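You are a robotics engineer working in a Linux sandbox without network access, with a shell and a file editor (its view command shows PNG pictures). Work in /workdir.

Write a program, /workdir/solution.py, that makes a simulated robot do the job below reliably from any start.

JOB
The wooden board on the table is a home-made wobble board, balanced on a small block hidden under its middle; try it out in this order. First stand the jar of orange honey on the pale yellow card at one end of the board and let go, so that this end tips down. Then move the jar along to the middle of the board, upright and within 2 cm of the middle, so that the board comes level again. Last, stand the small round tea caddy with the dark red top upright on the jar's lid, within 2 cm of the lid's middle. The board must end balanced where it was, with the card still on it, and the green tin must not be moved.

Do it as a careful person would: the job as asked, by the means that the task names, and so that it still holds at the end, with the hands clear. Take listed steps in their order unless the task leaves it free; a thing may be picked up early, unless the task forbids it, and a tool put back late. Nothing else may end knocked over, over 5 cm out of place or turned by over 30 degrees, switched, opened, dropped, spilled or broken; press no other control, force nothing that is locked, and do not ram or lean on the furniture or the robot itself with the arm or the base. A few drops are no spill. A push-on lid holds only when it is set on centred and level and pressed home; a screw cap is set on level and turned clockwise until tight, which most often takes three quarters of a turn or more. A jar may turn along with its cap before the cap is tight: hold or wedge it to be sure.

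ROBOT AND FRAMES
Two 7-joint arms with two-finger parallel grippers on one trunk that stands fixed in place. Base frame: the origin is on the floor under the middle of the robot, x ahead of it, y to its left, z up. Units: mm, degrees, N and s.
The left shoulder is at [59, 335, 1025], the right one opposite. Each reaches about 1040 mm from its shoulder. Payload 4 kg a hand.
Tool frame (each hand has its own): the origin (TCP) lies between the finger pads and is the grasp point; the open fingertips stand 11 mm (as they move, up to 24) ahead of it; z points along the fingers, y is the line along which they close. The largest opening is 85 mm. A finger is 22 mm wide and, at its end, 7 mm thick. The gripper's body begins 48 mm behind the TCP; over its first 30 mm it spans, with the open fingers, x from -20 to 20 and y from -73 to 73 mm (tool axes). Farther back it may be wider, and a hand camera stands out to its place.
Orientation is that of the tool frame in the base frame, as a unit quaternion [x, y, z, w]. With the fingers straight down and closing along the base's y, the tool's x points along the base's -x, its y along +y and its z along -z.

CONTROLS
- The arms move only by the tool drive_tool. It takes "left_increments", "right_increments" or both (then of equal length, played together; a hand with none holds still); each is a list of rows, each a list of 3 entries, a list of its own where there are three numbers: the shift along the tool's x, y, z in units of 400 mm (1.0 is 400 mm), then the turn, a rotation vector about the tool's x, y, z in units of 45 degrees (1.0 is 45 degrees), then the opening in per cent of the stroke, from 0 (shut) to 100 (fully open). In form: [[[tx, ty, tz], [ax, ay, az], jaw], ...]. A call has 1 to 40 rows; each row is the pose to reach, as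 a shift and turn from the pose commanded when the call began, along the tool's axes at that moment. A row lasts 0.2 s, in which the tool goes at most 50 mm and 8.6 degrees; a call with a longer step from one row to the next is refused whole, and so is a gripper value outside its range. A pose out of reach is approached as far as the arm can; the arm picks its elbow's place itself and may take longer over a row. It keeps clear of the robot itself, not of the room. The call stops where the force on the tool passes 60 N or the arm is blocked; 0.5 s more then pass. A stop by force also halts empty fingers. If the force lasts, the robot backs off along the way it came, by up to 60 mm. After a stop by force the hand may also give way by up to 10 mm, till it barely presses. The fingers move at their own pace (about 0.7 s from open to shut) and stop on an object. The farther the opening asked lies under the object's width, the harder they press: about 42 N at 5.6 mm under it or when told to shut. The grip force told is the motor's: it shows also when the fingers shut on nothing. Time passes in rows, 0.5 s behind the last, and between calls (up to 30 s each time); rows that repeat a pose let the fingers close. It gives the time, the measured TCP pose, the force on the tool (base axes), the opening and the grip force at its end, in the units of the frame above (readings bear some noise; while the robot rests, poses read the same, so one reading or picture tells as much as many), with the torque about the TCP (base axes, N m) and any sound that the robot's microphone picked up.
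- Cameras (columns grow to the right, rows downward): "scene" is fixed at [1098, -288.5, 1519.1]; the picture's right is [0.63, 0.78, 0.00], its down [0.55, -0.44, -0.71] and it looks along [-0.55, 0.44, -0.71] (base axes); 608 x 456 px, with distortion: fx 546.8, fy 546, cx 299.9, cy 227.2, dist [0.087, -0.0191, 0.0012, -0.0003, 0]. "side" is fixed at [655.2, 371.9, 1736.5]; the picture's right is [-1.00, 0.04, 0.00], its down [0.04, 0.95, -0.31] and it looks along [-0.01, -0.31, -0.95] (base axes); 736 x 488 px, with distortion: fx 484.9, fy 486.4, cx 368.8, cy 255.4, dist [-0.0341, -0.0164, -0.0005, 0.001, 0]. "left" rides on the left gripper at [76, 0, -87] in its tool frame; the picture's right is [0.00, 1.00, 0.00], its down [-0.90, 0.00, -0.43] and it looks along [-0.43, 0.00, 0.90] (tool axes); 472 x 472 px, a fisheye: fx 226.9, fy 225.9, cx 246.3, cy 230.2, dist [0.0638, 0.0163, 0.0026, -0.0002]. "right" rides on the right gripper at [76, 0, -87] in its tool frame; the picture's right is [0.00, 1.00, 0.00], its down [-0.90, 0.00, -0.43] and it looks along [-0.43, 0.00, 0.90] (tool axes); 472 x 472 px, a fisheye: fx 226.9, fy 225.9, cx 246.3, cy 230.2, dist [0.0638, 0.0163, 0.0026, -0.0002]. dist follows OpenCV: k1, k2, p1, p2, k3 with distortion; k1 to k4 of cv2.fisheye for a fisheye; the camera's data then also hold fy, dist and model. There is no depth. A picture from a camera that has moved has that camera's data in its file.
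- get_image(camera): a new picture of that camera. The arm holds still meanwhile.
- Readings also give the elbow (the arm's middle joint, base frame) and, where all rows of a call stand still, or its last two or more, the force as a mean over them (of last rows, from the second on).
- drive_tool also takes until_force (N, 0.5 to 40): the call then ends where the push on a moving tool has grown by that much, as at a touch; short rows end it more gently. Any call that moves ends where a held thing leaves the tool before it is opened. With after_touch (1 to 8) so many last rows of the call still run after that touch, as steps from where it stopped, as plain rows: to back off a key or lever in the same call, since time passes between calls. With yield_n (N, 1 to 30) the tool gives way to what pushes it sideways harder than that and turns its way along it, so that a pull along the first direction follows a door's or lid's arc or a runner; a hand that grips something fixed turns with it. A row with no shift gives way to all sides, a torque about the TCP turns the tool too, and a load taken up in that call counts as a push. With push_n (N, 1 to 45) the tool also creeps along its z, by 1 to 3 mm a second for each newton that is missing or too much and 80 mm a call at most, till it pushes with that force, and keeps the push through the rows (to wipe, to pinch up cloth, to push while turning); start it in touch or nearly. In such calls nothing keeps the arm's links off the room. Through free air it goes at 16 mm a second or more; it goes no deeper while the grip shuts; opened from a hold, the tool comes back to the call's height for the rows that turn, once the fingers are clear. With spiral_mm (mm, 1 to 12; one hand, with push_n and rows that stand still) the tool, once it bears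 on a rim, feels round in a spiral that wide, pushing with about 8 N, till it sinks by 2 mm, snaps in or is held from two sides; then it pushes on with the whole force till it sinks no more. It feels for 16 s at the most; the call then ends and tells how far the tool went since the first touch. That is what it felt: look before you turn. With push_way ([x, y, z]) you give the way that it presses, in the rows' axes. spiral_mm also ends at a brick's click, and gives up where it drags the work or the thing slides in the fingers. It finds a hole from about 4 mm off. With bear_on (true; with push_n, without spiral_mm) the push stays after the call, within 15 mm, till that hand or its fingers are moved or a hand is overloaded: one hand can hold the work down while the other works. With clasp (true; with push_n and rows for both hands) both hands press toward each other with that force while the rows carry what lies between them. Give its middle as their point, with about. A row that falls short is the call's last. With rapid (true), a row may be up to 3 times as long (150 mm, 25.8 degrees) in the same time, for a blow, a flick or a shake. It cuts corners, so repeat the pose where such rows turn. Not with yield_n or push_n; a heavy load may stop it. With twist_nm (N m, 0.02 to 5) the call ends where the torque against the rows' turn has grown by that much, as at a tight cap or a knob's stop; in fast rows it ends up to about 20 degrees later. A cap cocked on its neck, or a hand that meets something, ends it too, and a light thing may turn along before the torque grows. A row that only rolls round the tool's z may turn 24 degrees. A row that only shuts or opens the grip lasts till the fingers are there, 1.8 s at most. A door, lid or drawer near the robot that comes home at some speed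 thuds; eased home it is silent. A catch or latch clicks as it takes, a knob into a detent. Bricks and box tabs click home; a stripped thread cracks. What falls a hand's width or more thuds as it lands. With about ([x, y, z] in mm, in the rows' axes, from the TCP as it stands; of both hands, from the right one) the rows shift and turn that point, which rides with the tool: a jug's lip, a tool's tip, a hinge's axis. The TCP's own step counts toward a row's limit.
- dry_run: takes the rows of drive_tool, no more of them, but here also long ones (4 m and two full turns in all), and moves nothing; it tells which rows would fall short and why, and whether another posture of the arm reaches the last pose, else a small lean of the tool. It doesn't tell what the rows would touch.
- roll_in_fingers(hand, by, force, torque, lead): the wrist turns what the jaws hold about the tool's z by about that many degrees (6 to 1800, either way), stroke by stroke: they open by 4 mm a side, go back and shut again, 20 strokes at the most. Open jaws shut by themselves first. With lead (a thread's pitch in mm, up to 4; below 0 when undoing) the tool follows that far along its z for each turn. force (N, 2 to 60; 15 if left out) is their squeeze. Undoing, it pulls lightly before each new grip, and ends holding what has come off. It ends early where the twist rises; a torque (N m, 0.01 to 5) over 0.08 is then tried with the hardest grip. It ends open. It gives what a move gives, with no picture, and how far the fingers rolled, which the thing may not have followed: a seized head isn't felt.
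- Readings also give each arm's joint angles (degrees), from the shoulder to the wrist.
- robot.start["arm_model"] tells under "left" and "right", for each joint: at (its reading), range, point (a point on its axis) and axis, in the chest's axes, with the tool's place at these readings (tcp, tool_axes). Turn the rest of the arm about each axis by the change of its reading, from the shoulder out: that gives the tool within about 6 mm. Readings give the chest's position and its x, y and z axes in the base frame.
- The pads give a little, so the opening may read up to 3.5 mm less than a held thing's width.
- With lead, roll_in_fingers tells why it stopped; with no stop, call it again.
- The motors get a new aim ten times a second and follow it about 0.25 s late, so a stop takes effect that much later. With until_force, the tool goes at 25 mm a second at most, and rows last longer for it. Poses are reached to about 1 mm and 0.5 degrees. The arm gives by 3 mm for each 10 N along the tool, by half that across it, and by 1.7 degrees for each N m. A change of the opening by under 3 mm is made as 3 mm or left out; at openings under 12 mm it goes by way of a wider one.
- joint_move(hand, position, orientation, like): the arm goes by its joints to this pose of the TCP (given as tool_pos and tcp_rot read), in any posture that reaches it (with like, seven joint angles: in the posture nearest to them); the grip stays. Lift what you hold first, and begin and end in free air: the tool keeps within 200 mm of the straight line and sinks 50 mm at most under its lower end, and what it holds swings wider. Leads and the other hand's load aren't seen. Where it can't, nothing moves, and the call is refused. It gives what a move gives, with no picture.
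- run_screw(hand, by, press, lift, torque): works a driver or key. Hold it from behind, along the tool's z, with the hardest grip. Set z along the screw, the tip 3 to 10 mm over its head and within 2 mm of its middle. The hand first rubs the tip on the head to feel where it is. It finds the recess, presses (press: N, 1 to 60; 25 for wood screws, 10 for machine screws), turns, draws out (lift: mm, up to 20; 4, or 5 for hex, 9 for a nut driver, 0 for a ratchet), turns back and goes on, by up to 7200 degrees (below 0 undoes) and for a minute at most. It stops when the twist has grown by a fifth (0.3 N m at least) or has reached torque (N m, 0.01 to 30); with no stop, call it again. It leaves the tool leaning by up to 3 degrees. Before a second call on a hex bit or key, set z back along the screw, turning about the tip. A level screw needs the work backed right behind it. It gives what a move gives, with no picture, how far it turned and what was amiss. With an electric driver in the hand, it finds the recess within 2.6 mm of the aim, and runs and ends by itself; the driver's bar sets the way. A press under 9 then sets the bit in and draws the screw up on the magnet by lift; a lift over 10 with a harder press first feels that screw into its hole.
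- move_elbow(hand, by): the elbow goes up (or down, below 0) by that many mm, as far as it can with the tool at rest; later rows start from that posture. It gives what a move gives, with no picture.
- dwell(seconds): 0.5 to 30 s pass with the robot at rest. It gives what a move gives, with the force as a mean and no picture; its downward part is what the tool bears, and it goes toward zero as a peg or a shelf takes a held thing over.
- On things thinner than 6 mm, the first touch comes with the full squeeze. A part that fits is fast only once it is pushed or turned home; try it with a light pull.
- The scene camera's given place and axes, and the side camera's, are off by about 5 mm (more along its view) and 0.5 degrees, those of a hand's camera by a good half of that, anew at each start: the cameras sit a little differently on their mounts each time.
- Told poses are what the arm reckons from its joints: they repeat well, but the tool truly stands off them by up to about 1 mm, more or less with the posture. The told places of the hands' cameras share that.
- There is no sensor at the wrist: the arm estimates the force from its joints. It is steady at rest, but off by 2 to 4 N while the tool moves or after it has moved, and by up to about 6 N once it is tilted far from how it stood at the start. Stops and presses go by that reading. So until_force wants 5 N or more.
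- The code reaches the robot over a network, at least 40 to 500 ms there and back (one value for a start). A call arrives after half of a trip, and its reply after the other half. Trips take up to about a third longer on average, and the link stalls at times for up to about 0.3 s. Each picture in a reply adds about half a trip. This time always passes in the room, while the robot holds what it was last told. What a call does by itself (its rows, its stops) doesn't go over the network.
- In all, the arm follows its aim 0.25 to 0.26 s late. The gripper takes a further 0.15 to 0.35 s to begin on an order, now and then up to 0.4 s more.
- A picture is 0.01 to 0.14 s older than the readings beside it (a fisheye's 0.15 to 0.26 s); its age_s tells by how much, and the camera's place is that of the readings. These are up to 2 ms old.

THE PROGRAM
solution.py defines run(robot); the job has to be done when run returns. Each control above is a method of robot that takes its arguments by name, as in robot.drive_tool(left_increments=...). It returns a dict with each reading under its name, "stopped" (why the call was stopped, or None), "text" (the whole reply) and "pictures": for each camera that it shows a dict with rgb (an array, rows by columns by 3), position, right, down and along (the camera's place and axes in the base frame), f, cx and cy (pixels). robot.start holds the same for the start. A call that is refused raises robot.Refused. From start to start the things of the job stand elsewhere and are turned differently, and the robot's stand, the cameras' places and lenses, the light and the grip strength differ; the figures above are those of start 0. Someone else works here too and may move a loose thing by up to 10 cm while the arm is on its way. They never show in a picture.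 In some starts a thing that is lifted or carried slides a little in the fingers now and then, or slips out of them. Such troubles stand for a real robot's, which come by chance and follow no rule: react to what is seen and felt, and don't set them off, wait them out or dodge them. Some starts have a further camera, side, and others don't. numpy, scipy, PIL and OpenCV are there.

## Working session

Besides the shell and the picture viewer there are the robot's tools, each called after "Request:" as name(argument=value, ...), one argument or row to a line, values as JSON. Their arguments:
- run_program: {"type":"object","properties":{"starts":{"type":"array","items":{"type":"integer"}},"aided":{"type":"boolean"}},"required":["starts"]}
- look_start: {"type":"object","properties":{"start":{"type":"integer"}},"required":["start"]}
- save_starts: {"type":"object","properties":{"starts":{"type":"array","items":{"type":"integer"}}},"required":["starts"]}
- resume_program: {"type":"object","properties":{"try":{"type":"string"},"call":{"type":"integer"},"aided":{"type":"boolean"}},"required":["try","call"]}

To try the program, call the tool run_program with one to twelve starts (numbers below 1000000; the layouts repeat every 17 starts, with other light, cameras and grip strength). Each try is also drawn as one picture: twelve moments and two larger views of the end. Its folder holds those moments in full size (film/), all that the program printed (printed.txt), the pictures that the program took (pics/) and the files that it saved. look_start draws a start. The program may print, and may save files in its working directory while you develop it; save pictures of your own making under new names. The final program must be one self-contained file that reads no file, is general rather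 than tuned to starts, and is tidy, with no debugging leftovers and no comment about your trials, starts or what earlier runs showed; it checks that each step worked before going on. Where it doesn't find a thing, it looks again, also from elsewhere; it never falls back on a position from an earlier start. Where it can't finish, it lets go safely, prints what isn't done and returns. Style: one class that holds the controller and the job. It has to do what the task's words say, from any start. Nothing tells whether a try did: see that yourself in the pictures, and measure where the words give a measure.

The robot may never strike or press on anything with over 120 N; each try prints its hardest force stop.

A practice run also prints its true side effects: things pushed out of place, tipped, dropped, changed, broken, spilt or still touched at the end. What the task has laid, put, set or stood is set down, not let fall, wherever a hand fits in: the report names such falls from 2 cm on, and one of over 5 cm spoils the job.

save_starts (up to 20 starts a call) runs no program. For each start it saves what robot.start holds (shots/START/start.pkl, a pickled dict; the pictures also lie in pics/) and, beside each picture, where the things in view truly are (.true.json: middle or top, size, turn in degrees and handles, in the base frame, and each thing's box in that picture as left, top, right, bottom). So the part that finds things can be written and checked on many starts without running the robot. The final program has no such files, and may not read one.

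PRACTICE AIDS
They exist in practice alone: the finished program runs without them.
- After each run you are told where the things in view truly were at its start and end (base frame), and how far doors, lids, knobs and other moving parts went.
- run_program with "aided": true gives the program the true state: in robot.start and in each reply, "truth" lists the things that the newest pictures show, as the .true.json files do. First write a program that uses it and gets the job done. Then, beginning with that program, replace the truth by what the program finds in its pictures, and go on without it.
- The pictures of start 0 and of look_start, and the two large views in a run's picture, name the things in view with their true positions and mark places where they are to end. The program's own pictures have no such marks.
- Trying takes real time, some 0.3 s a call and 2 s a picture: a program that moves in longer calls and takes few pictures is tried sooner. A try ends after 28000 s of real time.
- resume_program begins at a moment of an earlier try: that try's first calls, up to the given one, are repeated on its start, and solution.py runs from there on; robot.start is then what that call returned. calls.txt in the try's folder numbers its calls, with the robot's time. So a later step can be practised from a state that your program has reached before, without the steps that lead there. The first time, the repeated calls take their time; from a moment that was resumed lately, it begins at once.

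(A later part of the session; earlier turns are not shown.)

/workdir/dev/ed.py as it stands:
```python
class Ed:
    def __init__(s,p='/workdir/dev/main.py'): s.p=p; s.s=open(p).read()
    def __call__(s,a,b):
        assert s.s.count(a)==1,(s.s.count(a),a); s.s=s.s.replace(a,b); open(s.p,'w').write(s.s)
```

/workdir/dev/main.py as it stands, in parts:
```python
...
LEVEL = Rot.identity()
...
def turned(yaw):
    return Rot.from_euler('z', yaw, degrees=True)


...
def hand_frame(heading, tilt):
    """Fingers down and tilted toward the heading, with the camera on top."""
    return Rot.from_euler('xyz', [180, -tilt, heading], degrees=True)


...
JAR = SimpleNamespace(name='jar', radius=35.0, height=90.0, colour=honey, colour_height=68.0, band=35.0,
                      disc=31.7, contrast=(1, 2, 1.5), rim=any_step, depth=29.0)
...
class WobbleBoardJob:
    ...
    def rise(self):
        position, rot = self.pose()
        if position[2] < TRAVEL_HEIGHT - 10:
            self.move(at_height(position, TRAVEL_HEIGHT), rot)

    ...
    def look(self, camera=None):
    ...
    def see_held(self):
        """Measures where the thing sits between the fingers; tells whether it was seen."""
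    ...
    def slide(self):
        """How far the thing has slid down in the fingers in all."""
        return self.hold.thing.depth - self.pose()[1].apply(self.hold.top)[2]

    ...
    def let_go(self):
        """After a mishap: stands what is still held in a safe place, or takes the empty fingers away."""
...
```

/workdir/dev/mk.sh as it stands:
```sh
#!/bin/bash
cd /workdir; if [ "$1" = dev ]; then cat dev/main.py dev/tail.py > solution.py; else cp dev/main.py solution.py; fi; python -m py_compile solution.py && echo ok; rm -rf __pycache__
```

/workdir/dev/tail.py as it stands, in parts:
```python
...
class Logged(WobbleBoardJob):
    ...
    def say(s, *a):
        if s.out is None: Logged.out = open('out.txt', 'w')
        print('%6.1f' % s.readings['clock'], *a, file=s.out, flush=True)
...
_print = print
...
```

```bash
cd /workdir; cat dev/inject2.py; cat dev/tail.py; ls runs/026_start52; head -120 runs/026_start52/printed.txt
```

```text
class Faulty(Logged):
    todo = [-26, -18, -10, -4, 3]
    def stand_jar(s, spot, board):
        if not s.todo: raise SystemExit
        inside = s.todo.pop(0)
        middle, rot = s.level_board(); goal = middle + rot.apply(spot)
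        start = s.bring_beside_board(JAR, goal, BOARD_TOP + CLEARANCE)
        path = line(start, goal + CLEARANCE * UP, 1.0)
        depth = np.min(BOARD_HALF - np.abs(s.on_board(path)[:, :2]), 1)
        foot = path[np.argmax(depth >= inside)]
        s.carry_to(foot, 10.0)
        z = [0, 0, 0]; jaw = 100 * s.jaw[s.hand] / STROKE
        s.readings = s.robot.drive_tool(**{s.hand + '_increments': [[z, z, 100 * 74 / 85], [z, z, jaw], [z, z, jaw]]})
        try: s.check_hold(); t = 'slid %.0f' % s.slide()
        except RuntimeError as e: t = str(e)[-25:]
        _print(inside, np.round(s.on_board(foot)[:2]), 'F%.0f' % s.readings[s.hand + '_grip_force'], t, 'tilt', s.T['jar']['tilt'], end=' -> ')
        s.let_go(); s.rise(); s.look()
        _print(s.T['jar']['tilt'], 'board', np.array(s.T['board']['centre'][:2]), s.T['board']['yaw'])
        if s.T['jar']['tilt'] > 40: raise SystemExit
def run(robot):
    try: Faulty(robot).run()
    except SystemExit: pass


# ---- practice only
import json as _json, traceback as _tb
np.set_printoptions(precision=1, suppress=True, linewidth=200)
class Logged(WobbleBoardJob):
    out = None; T = {}; pics = []
    def say(s, *a):
        if s.out is None: Logged.out = open('out.txt', 'w')
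        print('%6.1f' % s.readings['clock'], *a, file=s.out, flush=True)
    def note(s, r):
        for o in r.get('truth') or []:
            k = [k for k in ('jar', 'card', 'board', 'caddy', 'tin') if k in o['name']]
            if k: s.T[k[0]] = o
    def true_top(s, name):
        o = s.T.get(name)
        return None if o is None else np.array(o['centre']) + UP * o['size'][2] / 2
    def drive(s, steps, **o):
        super().drive(steps, **o); s.note(s.readings); h = s.hand
        who = [f.name for f in _tb.extract_stack()[:-1] if f.name not in ('drive_to', 'drive', 'move')][-1]
        s.say(h[0], who, s.pose()[0], 'w', s.opening(), s.readings[h + '_grip_force'], 'F', s.readings[h + '_force'], (s.readings['stopped'] or '')[:24])
    def look(s, camera=None):
        get = s.robot.get_image
        class R:
            def __getattr__(_, k): return getattr(real, k)
            def get_image(_, **k):
                r = get(**k); s.note(r); return r
        real = s.robot; s.robot = R()
        try: v = super().look(camera)
        finally: s.robot = real
        s.pics.append(dict(cam=camera or s.hand, tag=_tb.extract_stack()[-2].name, truth=dict(s.T), off=s.camera_offset.get(camera or s.hand, np.zeros(3)).tolist(), st={k: x for k, x in s.readings.items() if k.startswith(('left', 'right'))}))
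        _json.dump(s.pics, open('log.json', 'w')); return v
    def find_top(s, view, thing, *a):
        top = super().find_top(view, thing, *a); t = s.true_top(thing.name)
        if top is not None or (t is not None and apart(t, a[0]) < a[1]):
            s.say('    see#%d' % len(s.pics), thing.name, top, '' if top is None or t is None else 'err %s tilt %s' % (top - t, s.T[thing.name]['tilt']), 'true %s' % t if top is None else '')
        return top
    def check_hold(s):
        super().check_hold()
        if s.slide() > 3.5: s.say('    SLID %.1f' % s.slide())
    def view_board(s):
        v = super().view_board(); t = s.T.get('board')
        s.say('BOARD', s.board[0], s.board[1].as_rotvec(degrees=True), t and (t['centre'], t['yaw'], t['tilt'])); return v
    def next_step(s):
        r = super().next_step(); s.say('NEXT', r and r[0], {k: (o['centre'], o['tilt']) for k, o in s.T.items() if k in ('jar', 'caddy', 'card')}); return r
    def choose_grip(s, *a):
        h, r = super().choose_grip(*a); s.say('    grip', h, r.as_euler('xyz', degrees=True)[1:]); return h, r
    def unwind(s):
        a = s.readings[s.hand + '_joint angles']; super().unwind(); b = s.readings[s.hand + '_joint angles']
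        if a != b: s.say('UNWIND', s.hand, a, b, s.pose()[0], s.readings['stopped'], s.readings['text'][-200:])
    def inspect(s):
        r = super().inspect(); s.say('CARD', r[0] and (r[0][0], round(yaw_of(r[0][1])))); return r
_print = print
def run(robot):
    global print
    job = Logged(robot)
    def print(*a, **k):
        if 'file' not in k and str(a[0]).startswith('Trouble'): job.say('TROUBLE', *a)
        _print(*a, **k)
    job.run()
calls.txt
film
film.png
log.json
out.txt
pics
printed.txt
solution.py
-26 [ -45. -156.] F36 slid 29 tilt 15 -> 0 board [781.   7.] 178.0
-18 [ -30. -148.] F38 slid 28 tilt 12 -> 0 board [782.  12.] 176.0
-10 [ -25. -140.] F45 slid 26 tilt 11 -> 90 board [783.  18.] 172.0
```

```bash
cd /workdir; ls runs/022_start408 | head; sed -n 1,50p runs/022_start408/calls.txt | cut -c1-200; cat runs/022_start408/printed.txt | head -30
```

```text
calls.txt
film
film.png
pics
printed.txt
solution.py
1 3.1 s drive_tool
2 6.7 s drive_tool
3 7.2 s get_image
4 10.8 s drive_tool
5 14.5 s drive_tool
6 14.9 s get_image
7 15.7 s get_image
8 16.3 s get_image
9 16.9 s get_image
10 17.5 s get_image
11 20.2 s drive_tool
12 20.7 s get_image
13 24.0 s drive_tool
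14 26.4 s drive_tool
15 26.8 s get_image
16 28.8 s drive_tool
17 29.2 s get_image
18 33.8 s drive_tool
19 34.3 s get_image
20 36.3 s drive_tool
21 36.9 s get_image
22 38.7 s drive_tool
23 39.2 s get_image
24 41.0 s drive_tool
25 41.4 s get_image
26 43.0 s drive_tool
27 43.4 s get_image
28 45.0 s drive_tool
29 45.5 s get_image
30 47.2 s drive_tool
31 47.6 s get_image
32 49.4 s drive_tool
33 51.0 s drive_tool
34 52.7 s drive_tool
35 54.4 s drive_tool
36 55.7 s drive_tool
37 57.5 s drive_tool
38 57.9 s get_image
39 60.9 s drive_tool
40 61.3 s get_image
41 64.1 s drive_tool
42 66.1 s drive_tool
43 66.6 s get_image
44 67.2 s get_image
45 67.8 s get_image
46 68.5 s get_image
47 71.4 s drive_tool
48 73.3 s drive_tool
49 76.5 s drive_tool
50 76.9 s get_image
Trouble: the jar has slid in the fingers.
Trouble: the fingers could not be brought round the jar.
Trouble: the fingers could not be brought round the jar.
Trouble: the fingers could not be brought round the jar.
Trouble: the fingers could not be brought round the jar.
Trouble: the fingers could not be brought round the jar.
Trouble: the fingers could not be brought round the jar.
Trouble: the fingers could not be brought round the jar.
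Trouble: the fingers could not be brought round the jar.
Trouble: the fingers could not be brought round the jar.
Trouble: the fingers could not be brought round the jar.
Trouble: the fingers could not be brought round the jar.
Trouble: the fingers could not be brought round the jar.
Trouble: the fingers could not be brought round the jar.
Trouble: the fingers could not be brought round the jar.
Trouble: the fingers could not be brought round the jar.
Trouble: the fingers could not be brought round the jar.
Trouble: the fingers could not be brought round the jar.
Trouble: the fingers could not be brought round the jar.
Trouble: the fingers could not be brought round the jar.
Not done: the jar has not tipped the board from the card.
```

```bash
cd /workdir; tail -42 runs/026_start52/out.txt | cut -c1-170
```

```text
  98.5 r feel_down [ 744.1 -138.7  848.4] w 75.7 0.0 F [1.3, 3.7, 1.0] stopped in row 3 (right 
 101.5 r feel_down [ 728.2 -153.1  814.2] w 75.7 0.1 F [1.5, 0.9, 1.2] 
 103.0 r set_jaw [ 728.  -153.   816.7] w 73.3 43.9 F [-2.3, 0.5, 1.7] 
 103.0     see#33 jar [ 718.1 -160.2  846.9] err [ 0.1 -6.2 -0.1] tilt 12 
 105.4 r let_go [ 728.1 -153.2  851.7] w 72.3 44.0 F [0.1, 3.7, -3.7] 
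 106.8 r let_go [ 747.5 -161.8  853.8] w 72.3 44.1 F [-1.2, 1.4, -4.9] 
 112.2 r feel_down [ 746.7 -161.6  815. ] w 72.3 44.2 F [-0.2, 1.6, 0.0] stopped in row 23 (right
 113.9 r feel_down [ 747.1 -162.1  814.9] w 72.3 43.8 F [1.4, 2.2, -0.1] stopped in row 4 (right 
 115.5 r set_jaw [ 747.2 -161.9  815. ] w 85.3 0.1 F [0.8, 2.1, 1.4] 
 116.9 r set_down [ 746.8 -162.   873.5] w 85.3 0.0 F [0.6, 0.2, -0.6] 
 118.3 r rise [ 746.3 -161.9  959.5] w 85.3 0.2 F [-0.1, 1.4, 0.9] 
 120.3 r travel [700.4 -30.3 971. ] w 85.3 0.1 F [1.9, 0.8, 1.8] 
 120.3 BOARD [781.8  13.3 778.5] [ 0.1  0.3 -3.6] ([782.0, 12.0, 771.0], 176.0, 0)
 120.3     see#35 jar None  true [ 737. -160.  840.]
 120.3 CARD (array([ -2., -44.,   0.]), -48)
 120.3 NEXT the jar has not tipped the board from the card {'jar': ([737.0, -160.0, 795.0], 0), 'card': ([778.0, -32.0, 778.0], 0), 'caddy': ([533.0, 47.0, 770.0], 0)}
 120.3     grip right [-30.   18.3]
 122.9 r travel [ 737.2 -168.9  959.6] w 85.3 0.1 F [1.9, 2.0, 1.5] 
 122.9     see#36 jar [ 737.4 -157.6  844.6] err [0.4 2.4 4.6] tilt 0 
 124.9 r reach_round [ 737.4 -157.8  875. ] w 85.3 0.1 F [2.9, 3.5, 0.3] 
 124.9     see#37 jar [ 737.2 -158.6  841. ] err [0.2 1.4 1. ] tilt 0 
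 129.6 r feel_down [ 736.6 -159.3  810.6] w 85.3 0.1 F [1.2, 1.2, 0.9] 
 129.6     see#38 jar [ 737.  -159.5  840.2] err [-0.   0.5  0.2] tilt 0 
 131.9 r set_jaw [ 736.6 -159.3  811. ] w 69.9 45.2 F [1.2, 0.7, 0.9] 
 131.9     see#39 jar [ 736.7 -158.4  840.5] err [0.7 0.6 0.5] tilt 0 
 133.8 r carry_to [ 737.1 -159.2  818.3] w 69.9 44.8 F [-0.8, 2.2, -3.2] 
 133.8     see#40 jar [ 737.6 -158.1  847.6] err [ 0.6  0.9 -0.4] tilt 0 
 135.4 r carry_to [ 736.6 -159.6  846.6] w 69.9 45.0 F [1.6, 0.9, -1.7] 
 135.4     see#41 jar [ 736.7 -158.6  876.1] err [-0.3  0.4  0.1] tilt 1 
 137.7 r carry_to [ 746.9 -124.3  847.4] w 69.9 44.6 F [-0.8, 0.9, -3.3] 
 137.7     see#42 jar [ 747.7 -123.4  876.7] err [0.7 0.6 0.7] tilt 0 
 140.4     see#43 jar [ 741.2 -127.3  851.9] err [-0.8 -6.3 -1.1] tilt 11 
 140.4     SLID 25.9
 142.5 r set_jaw [ 747.3 -124.4  847.4] w 75.7 0.1 F [0.6, 1.8, 0.0] 
 142.5     see#44 jar [ 739.8 -130.1  852.4] err [-0.2 -7.1 -0.6] tilt 12 
 145.0 r feel_down [ 739.5 -132.3  827.3] w 75.7 1.3 F [1.4, -1.6, 3.4] 
 146.8 r set_jaw [ 740.3 -132.3  828.9] w 61.1 25.9 F [-1.3, -2.9, 5.3] 
 149.7 r let_go [ 740.  -131.2  857.6] w 54.1 0.2 F [1.5, 3.1, 0.1] stopped in row 4 (right 
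 151.3 r let_go [ 737.2 -160.9  859.8] w 57.2 0.1 F [1.7, 3.4, 0.6] 
 152.8 r let_go [ 736.6 -160.5  908.6] w 57.2 0.0 F [-0.2, 2.5, -0.6] 
 154.6 r set_jaw [ 736.6 -160.3  909. ] w 85.3 0.0 F [-0.1, 2.6, -0.3] 
 155.8 r rise [ 736.9 -160.9  960.7] w 85.3 0.0 F [0.5, 0.1, 0.5] 
```

View /workdir/runs/026_start52/film.png

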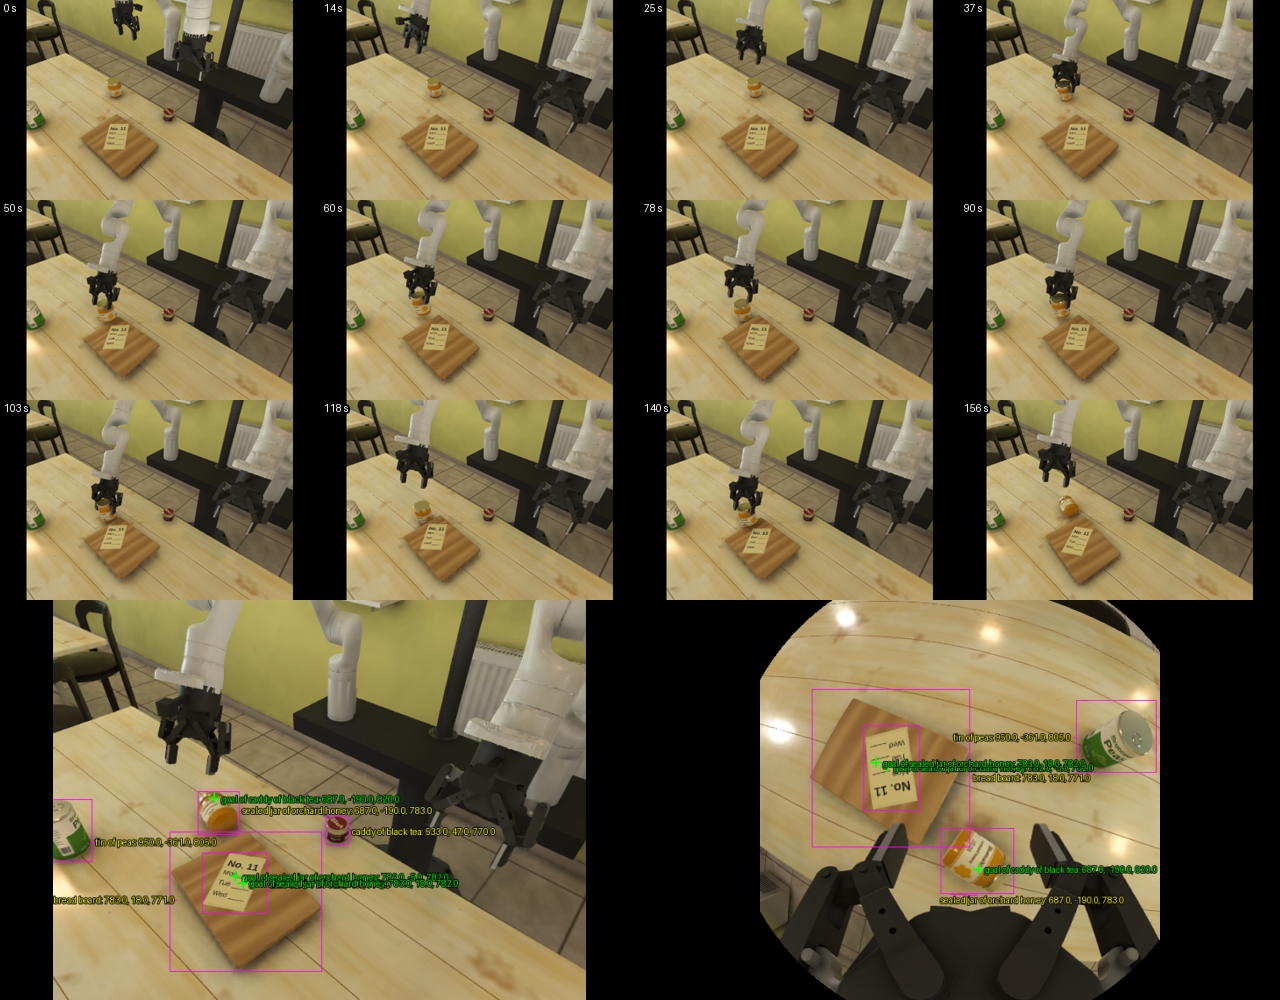

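```bash
cd /workdir; dev/mk.sh dev
```

```text
ok
```

Request:
run_program(
  starts=[408],
  aided=true,
)

```text
start 408: the program ran to its end; ended at 153 s after 98 calls; force stops 0; side effects: none; picture: runs/027_start408/film.png
truly, at the start (base frame, mm): sealed jar of orchard honey middle [700.0, -153.0, 795.0], turned -130.0 degrees; time card 11 middle [783.0, 0.0, 778.0], turned 137.0 degrees; bread board middle [780.0, 50.0, 771.0], turned 180.0 degrees; caddy of black tea middle [779.0, 402.0, 770.0], turned 130.0 degrees
truly, at the end (base frame, mm): sealed jar of orchard honey middle [779.0, 51.0, 824.0], turned -130.0 degrees; time card 11 middle [783.0, 0.0, 778.0], turned 137.0 degrees; bread board middle [780.0, 50.0, 771.0], turned 180.0 degrees; caddy of black tea middle [783.0, 50.0, 889.0], turned 128.0 degrees; tin of peas middle [950.0, -312.0, 805.0], turned 180.0 degrees
Done.
```

```bash
cd /workdir; sed -n 1,75p runs/027_start408/out.txt | cut -c1-170
```

```text
   3.1 l turn_cameras_up [ 491.7  232.7 1018.4] w 85.1 0.0 F [-0.8, 1.4, -1.2] 
   6.7 l travel [ 619.7  339.4 1000.6] w 85.1 0.0 F [-0.1, 1.3, 0.7] 
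  10.9 r turn_cameras_up [ 425.4 -173.4 1092.5] w 85.1 0.0 F [-1.4, 1.0, 0.4] 
  14.6 r travel [ 621.1 -339.8  999.5] w 85.1 0.0 F [-2.8, 0.7, 0.2] 
  20.4 l travel [695.7  92.8 970.2] w 85.1 0.1 F [0.6, 1.9, -0.1] 
  20.4 BOARD [780.7  50.1 778. ] [ 0.3 -0.7 -0.3] ([780.0, 50.0, 771.0], 180.0, 0)
  20.4     see#7 jar [ 701.4 -140.8  849.7] err [ 1.4 12.2  9.7] tilt 0 
  20.4 CARD (array([  4., -50.,  -0.]), -42)
  20.4 NEXT the jar has not tipped the board from the card {'jar': ([700.0, -153.0, 795.0], 0), 'card': ([783.0, 0.0, 778.0], 0), 'caddy': ([779.0, 402.0, 770.0], 0)}
  20.4     grip right [-30.   20.5]
  24.3 l travel [618.1 339.1 998.7] w 85.1 0.0 F [1.4, 1.6, -0.3] 
  27.1 r travel [ 699.9 -150.3  960.4] w 85.1 0.1 F [-0.2, 1.1, 0.9] 
  27.1     see#8 jar [ 698.5 -153.8  838.5] err [-1.5 -0.8 -1.5] tilt 0 
  29.4 r reach_round [ 698.7 -153.1  874.7] w 85.1 0.1 F [-1.2, -0.9, 2.5] 
  29.4     see#9 jar [ 698.5 -154.5  838.4] err [-1.5 -1.5 -1.6] tilt 0 
  35.0 r feel_down [ 699.2 -154.   811.6] w 85.1 0.1 F [-1.7, -0.3, 1.5] 
  35.0     see#10 jar [ 700.  -154.5  840.4] err [-0.  -1.5  0.4] tilt 0 
  37.4 r set_jaw [ 699.2 -154.1  811.6] w 68.3 20.8 F [-1.3, -0.5, 1.6] 
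  37.4     see#11 jar [ 700.1 -154.6  840.6] err [ 0.1 -1.6  0.6] tilt 0 
  39.7 r carry_to [ 698.4 -154.6  818. ] w 68.3 21.0 F [-0.6, 0.3, -3.5] 
  39.7     see#12 jar [ 699.8 -155.5  847.3] err [-0.2 -1.5  0.3] tilt 0 
  41.8 r carry_to [ 742.4 -129.1  819.2] w 68.3 21.3 F [-0.9, 1.3, -3.0] 
  41.8     see#13 jar [ 743.4 -129.8  848.4] err [ 0.4 -0.8  0.4] tilt 0 
  44.5 r carry_to [ 741.9 -129.9  846.6] w 68.3 21.1 F [-1.3, 0.2, -3.5] 
  44.5     see#14 jar [ 743.3 -130.4  876. ] err [ 0.3 -1.4  1. ] tilt 0 
  47.6 r carry_to [ 748.1 -110.   848.9] w 68.3 21.4 F [-1.6, 1.4, -2.3] 
  47.6     see#15 jar [ 749.1 -110.4  877.3] err [ 0.1 -1.4  0.3] tilt 0 
  49.6 r carry_to [754.  -91.4 846.2] w 68.3 20.8 F [-0.8, -0.2, -2.5] 
  49.6     see#16 jar [754.9 -92.  875. ] err [-0.1 -1.  -0. ] tilt 0 
  51.9 r carry_to [759.  -74.9 847.9] w 68.3 21.1 F [-0.4, 0.1, -3.0] 
  51.9     see#17 jar [760.2 -74.9 876.8] err [ 0.2 -0.9  0.8] tilt 0 
  54.1 r carry_to [766.2 -54.5 846.5] w 68.3 20.6 F [-0.7, -0.2, -2.7] 
  54.1     see#18 jar [767.5 -55.5 875.8] err [ 0.5 -1.5  0.8] tilt 0 
  56.4 r carry_to [772.2 -38.2 847.5] w 68.3 20.6 F [-2.5, 1.0, -3.9] 
  56.4     see#19 jar [773.1 -38.5 876.3] err [ 0.1 -0.5  0.3] tilt 0 
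  58.8 r carry_to [777.1 -17.8 847.5] w 68.3 21.0 F [-0.7, -0.9, -3.8] 
  58.8     see#20 jar [778.5 -18.9 876.6] err [ 0.5 -0.9  0.6] tilt 0 
  61.1 r carry_to [783.4  -0.7 846.9] w 68.3 20.6 F [-1.2, 0.6, -4.4] 
  61.1     see#21 jar [784.5  -1.3 876. ] err [ 0.5 -1.3  0. ] tilt 0 
  64.5 r feel_down [783.   -5.1 837.1] w 68.3 20.9 F [-1.1, 0.7, -0.7] stopped in row 8 (right 
  66.6 r feel_down [784.1  -6.5 835.9] w 68.3 20.8 F [-2.4, 0.0, -0.9] stopped in row 6 (right 
  68.4 r set_jaw [783.5  -5.1 835.1] w 85.1 0.0 F [0.0, 1.5, 1.5] 
  70.7 r set_down [783.3 -12.  892.5] w 85.1 0.1 F [-0.9, 0.2, -0.5] 
  72.1 r rise [782.9 -12.1 961. ] w 85.1 0.1 F [-1.7, 0.0, 0.2] 
  73.8 r travel [701.1   8.1 969.5] w 85.1 0.0 F [-0.6, 0.5, 1.2] 
  73.8 BOARD [778.8  49.  779.4] [ 6.5 -0.1 -0.1] ([780.0, 50.0, 772.0], 180.0, 7)
  73.8     see#22 jar [781.1  -8.2 871.2] err [-3.9 -4.2  7.2] tilt 7 
  73.8 CARD (array([  2., -50.,   0.]), -42)
  73.8 NEXT the jar does not balance the board in its middle {'jar': ([785.0, -4.0, 819.0], 7), 'card': ([783.0, -1.0, 774.0], 7), 'caddy': ([779.0, 402.0, 770.0], 0)}
  73.8     grip right [-30.   26.2]
  76.5 r travel [784.   -8.9 959.3] w 85.1 0.0 F [-1.0, 1.4, -1.2] 
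  76.5     see#23 jar [784.7 -10.3 866.9] err [-0.3 -6.3  2.9] tilt 7 
  78.7 r reach_round [784.6 -15.  896.7] w 85.1 0.1 F [-1.6, 1.8, 0.2] 
  78.7     see#24 jar [785.4  -9.5 867. ] err [ 0.4 -5.5  3. ] tilt 7 
  83.8 r feel_down [784.1  -5.6 833.2] w 85.1 0.0 F [-1.3, 1.5, 1.5] 
  83.8     see#25 jar [785.3 -10.2 864.5] err [ 0.3 -6.2  0.5] tilt 7 
  86.3 r set_jaw [784.3  -5.7 833.7] w 69.7 21.4 F [-1.1, 1.5, 1.5] 
  86.3     see#26 jar [785.1 -10.2 864.4] err [ 0.1 -6.2  0.4] tilt 7 
  88.9 r carry_to [784.   -0.3 844.7] w 69.7 20.5 F [0.1, 0.4, -3.1] 
  88.9     see#27 jar [784.5  -0.7 875.8] err [ 0.5 -1.7  0.8] tilt 0 
  91.8 r carry_to [782.6  16.9 845.9] w 69.7 21.2 F [-1.9, 0.9, -2.2] 
  91.8     see#28 jar [783.3  15.9 877.2] err [ 0.3 -1.1  1.2] tilt 0 
  94.0 r carry_to [779.   33.4 844.9] w 69.7 20.9 F [-0.4, 0.4, -3.0] 
  94.0     see#29 jar [779.9  32.5 876.3] err [-0.1 -1.5  0.3] tilt 0 
  96.4 r carry_to [778.2  50.5 845.9] w 69.7 21.2 F [-1.0, -0.2, -1.9] 
  96.4     see#30 jar [779.1  49.7 876.7] err [ 0.1 -1.3  0.7] tilt 0 
  99.7 r feel_down [778.8  50.4 838.3] w 69.7 20.5 F [0.5, 1.0, 0.4] stopped in row 8 (right 
 101.4 r set_jaw [778.9  50.4 838.4] w 85.1 0.1 F [-0.7, 0.8, 1.8] 
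 103.0 r set_down [777.7  50.7 896.9] w 85.1 0.0 F [-0.1, 0.6, 0.8] 
 104.6 r rise [778.4  50.9 960.3] w 85.1 0.1 F [-0.8, 0.5, 0.6] 
 106.9 r travel [700.    7.5 969.2] w 85.1 0.0 F [-1.7, 1.2, 1.6] 
 106.9 BOARD [778.8  51.3 778.3] [-0.2 -0.  -0.1] ([780.0, 51.0, 771.0], 180.0, 0)
 106.9     see#31 jar [778.3  51.2 868.6] err [-0.7  0.2 -0.4] tilt 0 
 106.9 CARD (array([  2., -52.,   0.]), -42)
 106.9 NEXT the caddy is not on the jar {'jar': ([779.0, 51.0, 824.0], 0), 'card': ([783.0, 1.0, 778.0], 0), 'caddy': ([779.0, 402.0, 770.0], 0)}
```

```bash
cd /workdir; for r in 023 024 025; do echo == $r; cat runs/${r}_start408/printed.txt | head; done; ls shots | tr '\n' ' ' | head -c 900; echo; ls runs/022_start408/pics | head -40 | tr '\n' ' '; cat dev/show.py
```

```text
== 023
Trouble: the jar has slid in the fingers.
Not done: the jar has not tipped the board from the card.
== 024
{'right_tool_pos': [755.1, -92.6, 848.7], 'right_force': [1.3, 0.6, 0.9], 'right_gripper_width': 69.7, 'right_grip_force': 15.8} None
[([750.0, -89.0, 808.0], 11), ([780.0, 50.0, 772.0], 7)] None
== 025
{'right_tool_pos': [754.5, -92.3, 870.9], 'right_force': [-0.3, 1.2, -3.2], 'right_gripper_width': 65.1, 'right_grip_force': 17.2} None
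[([750.0, -91.0, 826.0], 5), ([780.0, 51.0, 771.0], 0)] None
0 1 10 101 102 103 104 105 106 107 108 109 11 110 111 112 113 114 115 116 117 118 119 12 120 13 14 15 16 2 219 3 300 301 302 303 304 305 306 307 308 309 310 311 312 313 314 315 316 317 318 319 321 322 323 324 325 326 327 328 329 330 331 332 333 334 335 336 337 338 339 4 5 6 7 8 9 
000_left.json 000_left.png 000_right.json 000_right.png 000_scene.json 000_scene.png 000_side.json 000_side.png 004_left.json 004_left.png 008_right.json 008_right.png 009_scene.json 009_scene.png 010_right.json 010_right.png 011_left.json 011_left.png 012_side.json 012_side.png 014_left.json 014_left.png 019_right.json 019_right.png 021_right.json 021_right.png 024_right.json 024_right.png 026_right.json 026_right.png 028_right.json 028_right.png 031_right.json 031_right.png 033_right.json 033_right.png 036_right.json 036_right.png 038_right.json 038_right.png import sys,glob,os; sys.path.insert(0,'dev')
import cv2; from sheet import sheet
d=sys.argv[1]; fs=[f for f in sorted(glob.glob(d+'/pics/*.png'),key=lambda f:int(os.path.basename(f).split('_')[0])) if not os.path.basename(f).startswith('000_')]
ims=[]
for k in sys.argv[2:]:
    im=cv2.imread(fs[int(k)-1])[...,::-1].copy(); cv2.putText(im,k,(5,25),0,.8,(255,0,0),2); ims.append(im)
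sheet(ims,min(4,len(ims)),'dev/v1.png',.7)
```

```bash
cd /workdir; cat > dev/res408.py <<'EOF'

def run(robot):
    import pickle
    global print
    now = robot.start
    class R:
        start = pickle.load(open('/workdir/shots/408/start.pkl', 'rb'))
        def __getattr__(_, k): return getattr(robot, k)
    job = Logged(R())
    def print(*a, **k):
        if 'file' not in k and str(a[0]).startswith('Trouble'): job.say('TROUBLE', *a)
        _print(*a, **k)
    job.readings = now
    job.board = np.array([780.7, 50.1, 778.]), turned(-0.3)
    job.hand = 'right'; job.jaw['right'] = 56.0
    frame = hand_frame(20.5, 30)
    job.hold = SimpleNamespace(thing=JAR, frame=frame, lean=LEVEL, top=frame.inv().apply([1, -0.5, 29]), refuge=(np.array([743.4, -129.8, 750]), LEVEL))
    job.tops = {'tin': np.array([950., -312, 860]), 'caddy': np.array([779., 402, 790])}
    job.see_held(); _print('slide', job.slide())
    job.let_go(); job.rise(); job.look(); _print(job.T['jar'], job.T['board'])
EOF
cat dev/main.py dev/tail.py dev/res408.py > solution.py; python -m py_compile solution.py; rm -rf __pycache__
```

```text
(no output)
```

Request:
save_starts(
  starts=[408],
)

```text
shots/408: start.pkl, pics/000_scene.true.json, pics/000_right.true.json, pics/000_left.true.json, pics/000_side.true.json
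```

Request:
resume_program(
  try="022_start408",
  call=30,
  aided=true,
)

```text
start 408: the program ran to its end; ended at 76 s after 15 calls; force stops 0; side effects: none; picture: runs/029_start408/film.png
truly, at the start (base frame, mm): sealed jar of orchard honey middle [700.0, -153.0, 795.0], turned -130.0 degrees; time card 11 middle [783.0, 0.0, 778.0], turned 137.0 degrees; bread board middle [780.0, 50.0, 771.0], turned 180.0 degrees; caddy of black tea middle [779.0, 402.0, 770.0], turned 130.0 degrees
truly, at the end (base frame, mm): sealed jar of orchard honey middle [742.0, -122.0, 795.0], turned -105.0 degrees; time card 11 middle [781.0, 13.0, 778.0], turned 136.0 degrees; bread board middle [780.0, 51.0, 771.0], turned 179.0 degrees; caddy of black tea middle [779.0, 402.0, 770.0], turned 130.0 degrees; tin of peas middle [950.0, -312.0, 805.0], turned 180.0 degrees
slide 30.967551843092142
{'name': 'sealed jar of orchard honey', 'centre': [742.0, -122.0, 795.0], 'size': [70.0, 67.0, 90.0], 'yaw': -105.0, 'tilt': 0, 'foot_top_z': [750.0, 840.0]} {'name': 'bread board', 'centre': [780.0, 51.0, 771.0], 'size': [180.0, 260.0, 14.0], 'yaw': 179.0, 'tilt': 0, 'foot_top_z': [764.0, 778.0]}
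```

```bash
cd /workdir; cp dev/main.py dev/main_v3.py; cd dev; python - <<'EOF'
from ed import Ed
rep = Ed()
rep("ATTEMPTS = 20\n", "ATTEMPTS = 20\nSEARCHES = 24\n")
rep("                if action is None or not attempts_left:\n", "                if action is None or not attempts_left or self.searches >= SEARCHES:\n")
EOF
cd ..; diff dev/main_v3.py dev/main.py; dev/mk.sh; awk 'length>120' solution.py | wc -l; grep -n -i -E "truth|open\(|debug|todo|pickle|json" solution.py; python -m pyflakes solution.py 2>&1 | head; for d in runs/*_start*; do [ -f $d/pics/000_scene.png ] && [ ! -f $d/pics/000_side.png ] && echo noside $d; done | wc -l; ls -d shots/* | while read d; do [ -f $d/pics/000_side.png ] || echo $d; done | wc -l
```

```text
38a39
> SEARCHES = 24
864c865
<                 if action is None or not attempts_left:
---
>                 if action is None or not attempts_left or self.searches >= SEARCHES:
ok
0
python3.13: No module named pyflakes
0
0
```

```bash
cd /workdir; cat > dev/noside.py <<'EOF'

_run = run
def run(robot):
    robot.start['pictures'].pop('side', None)
    _run(robot)
EOF
cat dev/main.py dev/tail.py dev/noside.py > solution.py; python -m py_compile solution.py; rm -rf __pycache__
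```

```text
(no output)
```

Request:
run_program(
  starts=[420,423,426,429,432,435,438,441],
  aided=true,
)

```text
start 420: the program ran to its end; ended at 121 s after 103 calls; force stops 0; side effects: none; picture: runs/030_start420/film.png
truly, at the start (base frame, mm): sealed jar of orchard honey middle [739.0, -212.0, 795.0], turned -100.0 degrees; time card 11 middle [821.0, -2.0, 778.0], turned 22.0 degrees; bread board middle [780.0, 50.0, 771.0], turned 180.0 degrees; caddy of black tea middle [538.0, 451.0, 770.0], turned -45.0 degrees; tin of peas middle [876.0, -250.0, 805.0], turned 180.0 degrees
truly, at the end (base frame, mm): sealed jar of orchard honey middle [777.0, 53.0, 824.0], turned -100.0 degrees; time card 11 middle [821.0, 0.0, 778.0], turned 23.0 degrees; bread board middle [780.0, 51.0, 771.0], turned -179.0 degrees; caddy of black tea middle [776.0, 53.0, 889.0], turned -44.0 degrees; tin of peas middle [876.0, -250.0, 805.0], turned 180.0 degrees
Done.

start 423: the program ran to its end; ended at 104 s after 97 calls; force stops 0; side effects: none; picture: runs/030_start423/film.png
truly, at the start (base frame, mm): sealed jar of orchard honey middle [747.0, -219.0, 795.0], turned -175.0 degrees; time card 11 middle [745.0, -36.0, 778.0], turned 71.0 degrees; bread board middle [780.0, 0.0, 771.0], turned 180.0 degrees; caddy of black tea middle [764.0, 497.0, 770.0], turned -138.0 degrees
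truly, at the end (base frame, mm): sealed jar of orchard honey middle [779.0, 1.0, 823.0], turned -160.0 degrees; time card 11 middle [746.0, -35.0, 778.0], turned 70.0 degrees; bread board middle [781.0, 0.0, 771.0], turned 179.0 degrees; caddy of black tea middle [779.0, 2.0, 888.0], turned -139.0 degrees; tin of peas middle [950.0, -191.0, 805.0], turned 180.0 degrees
Done.

start 426: the program ran to its end; ended at 112 s after 95 calls; force stops 0; side effects: none; picture: runs/030_start426/film.png
truly, at the start (base frame, mm): sealed jar of orchard honey middle [586.0, -272.0, 795.0], turned -130.0 degrees; time card 11 middle [772.0, -25.0, 778.0], turned 132.0 degrees; bread board middle [780.0, 0.0, 771.0], turned 180.0 degrees; caddy of black tea middle [533.0, 47.0, 770.0], turned 79.0 degrees
truly, at the end (base frame, mm): sealed jar of orchard honey middle [780.0, -1.0, 824.0], turned -127.0 degrees; time card 11 middle [771.0, -23.0, 778.0], turned 132.0 degrees; bread board middle [780.0, 0.0, 771.0], turned 178.0 degrees; caddy of black tea middle [780.0, 0.0, 889.0], turned 78.0 degrees; tin of peas middle [950.0, -361.0, 805.0], turned 180.0 degrees
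Done.

start 429: the program ran to its end; ended at 129 s after 98 calls; force stops 0; side effects: none; picture: runs/030_start429/film.png
truly, at the start (base frame, mm): sealed jar of orchard honey middle [566.0, -157.0, 795.0], turned 75.0 degrees; time card 11 middle [761.0, -70.0, 778.0], turned 107.0 degrees; bread board middle [780.0, -50.0, 771.0], turned 180.0 degrees; caddy of black tea middle [752.0, 224.0, 770.0], turned 44.0 degrees
truly, at the end (base frame, mm): sealed jar of orchard honey middle [779.0, -51.0, 824.0], turned 79.0 degrees; time card 11 middle [761.0, -70.0, 778.0], turned 106.0 degrees; bread board middle [780.0, -50.0, 771.0], turned 179.0 degrees; caddy of black tea middle [778.0, -50.0, 889.0], turned 44.0 degrees; tin of peas middle [920.0, -350.0, 805.0], turned 180.0 degrees
Done.

start 432: the program ran to its end; ended at 105 s after 94 calls; force stops 0; side effects: none; picture: runs/030_start432/film.png
truly, at the start (base frame, mm): sealed jar of orchard honey middle [611.0, -307.0, 795.0], turned -82.0 degrees; time card 11 middle [771.0, -95.0, 778.0], turned -173.0 degrees; bread board middle [780.0, -50.0, 771.0], turned 180.0 degrees; caddy of black tea middle [582.0, -55.0, 770.0], turned -147.0 degrees
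truly, at the end (base frame, mm): sealed jar of orchard honey middle [778.0, -49.0, 824.0], turned -82.0 degrees; time card 11 middle [772.0, -95.0, 778.0], turned -173.0 degrees; bread board middle [781.0, -50.0, 771.0], turned -180.0 degrees; caddy of black tea middle [778.0, -46.0, 889.0], turned -146.0 degrees; tin of peas middle [883.0, -350.0, 805.0], turned 180.0 degrees
Done.

start 435: the program ran to its end; ended at 130 s after 100 calls; force stops 0; side effects: none; picture: runs/030_start435/film.png
truly, at the start (base frame, mm): sealed jar of orchard honey middle [647.0, -266.0, 795.0], turned 46.0 degrees; time card 11 middle [796.0, -82.0, 778.0], turned -99.0 degrees; bread board middle [780.0, 0.0, 771.0], turned 180.0 degrees; caddy of black tea middle [544.0, 85.0, 770.0], turned 29.0 degrees
truly, at the end (base frame, mm): sealed jar of orchard honey middle [779.0, 3.0, 823.0], turned 47.0 degrees; time card 11 middle [796.0, -82.0, 778.0], turned -99.0 degrees; bread board middle [780.0, 0.0, 771.0], turned -180.0 degrees; caddy of black tea middle [779.0, 4.0, 888.0], turned 28.0 degrees; tin of peas middle [950.0, -392.0, 805.0], turned 180.0 degrees
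Done.

start 438: the program ran to its end; ended at 143 s after 95 calls; force stops 0; side effects: none; picture: runs/030_start438/film.png
truly, at the start (base frame, mm): sealed jar of orchard honey middle [667.0, -383.0, 795.0], turned -97.0 degrees; time card 11 middle [755.0, -130.0, 778.0], turned 74.0 degrees; bread board middle [780.0, -50.0, 771.0], turned 180.0 degrees; caddy of black tea middle [565.0, 151.0, 770.0], turned -98.0 degrees
truly, at the end (base frame, mm): sealed jar of orchard honey middle [779.0, -51.0, 823.0], turned -97.0 degrees; time card 11 middle [755.0, -130.0, 778.0], turned 74.0 degrees; bread board middle [780.0, -50.0, 771.0], turned 180.0 degrees; caddy of black tea middle [780.0, -53.0, 888.0], turned -99.0 degrees; tin of peas middle [1016.0, -350.0, 805.0], turned 180.0 degrees
Done.

start 441: the program ran to its end; ended at 105 s after 101 calls; force stops 0; side effects: none; picture: runs/030_start441/film.png
truly, at the start (base frame, mm): sealed jar of orchard honey middle [867.0, -350.0, 795.0], turned -11.0 degrees; time card 11 middle [812.0, -26.0, 778.0], turned -91.0 degrees; bread board middle [780.0, 50.0, 771.0], turned 180.0 degrees; caddy of black tea middle [603.0, 534.0, 770.0], turned -155.0 degrees
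truly, at the end (base frame, mm): sealed jar of orchard honey middle [779.0, 51.0, 823.0], turned -13.0 degrees; time card 11 middle [812.0, -26.0, 778.0], turned -91.0 degrees; bread board middle [780.0, 50.0, 771.0], turned -180.0 degrees; caddy of black tea middle [780.0, 51.0, 888.0], turned -155.0 degrees; tin of peas middle [950.0, -208.0, 805.0], turned 180.0 degrees
Done.
```

```bash
cd /workdir; dev/mk.sh; cmp solution.py dev/main.py && tail -5 solution.py; md5sum solution.py
```

```text
ok
        print(f'Not done: {undone}.' if undone else 'Done.')


def run(robot):
    WobbleBoardJob(robot).run()
ae46d0ca9ac11381d68c168470155888  solution.py
```

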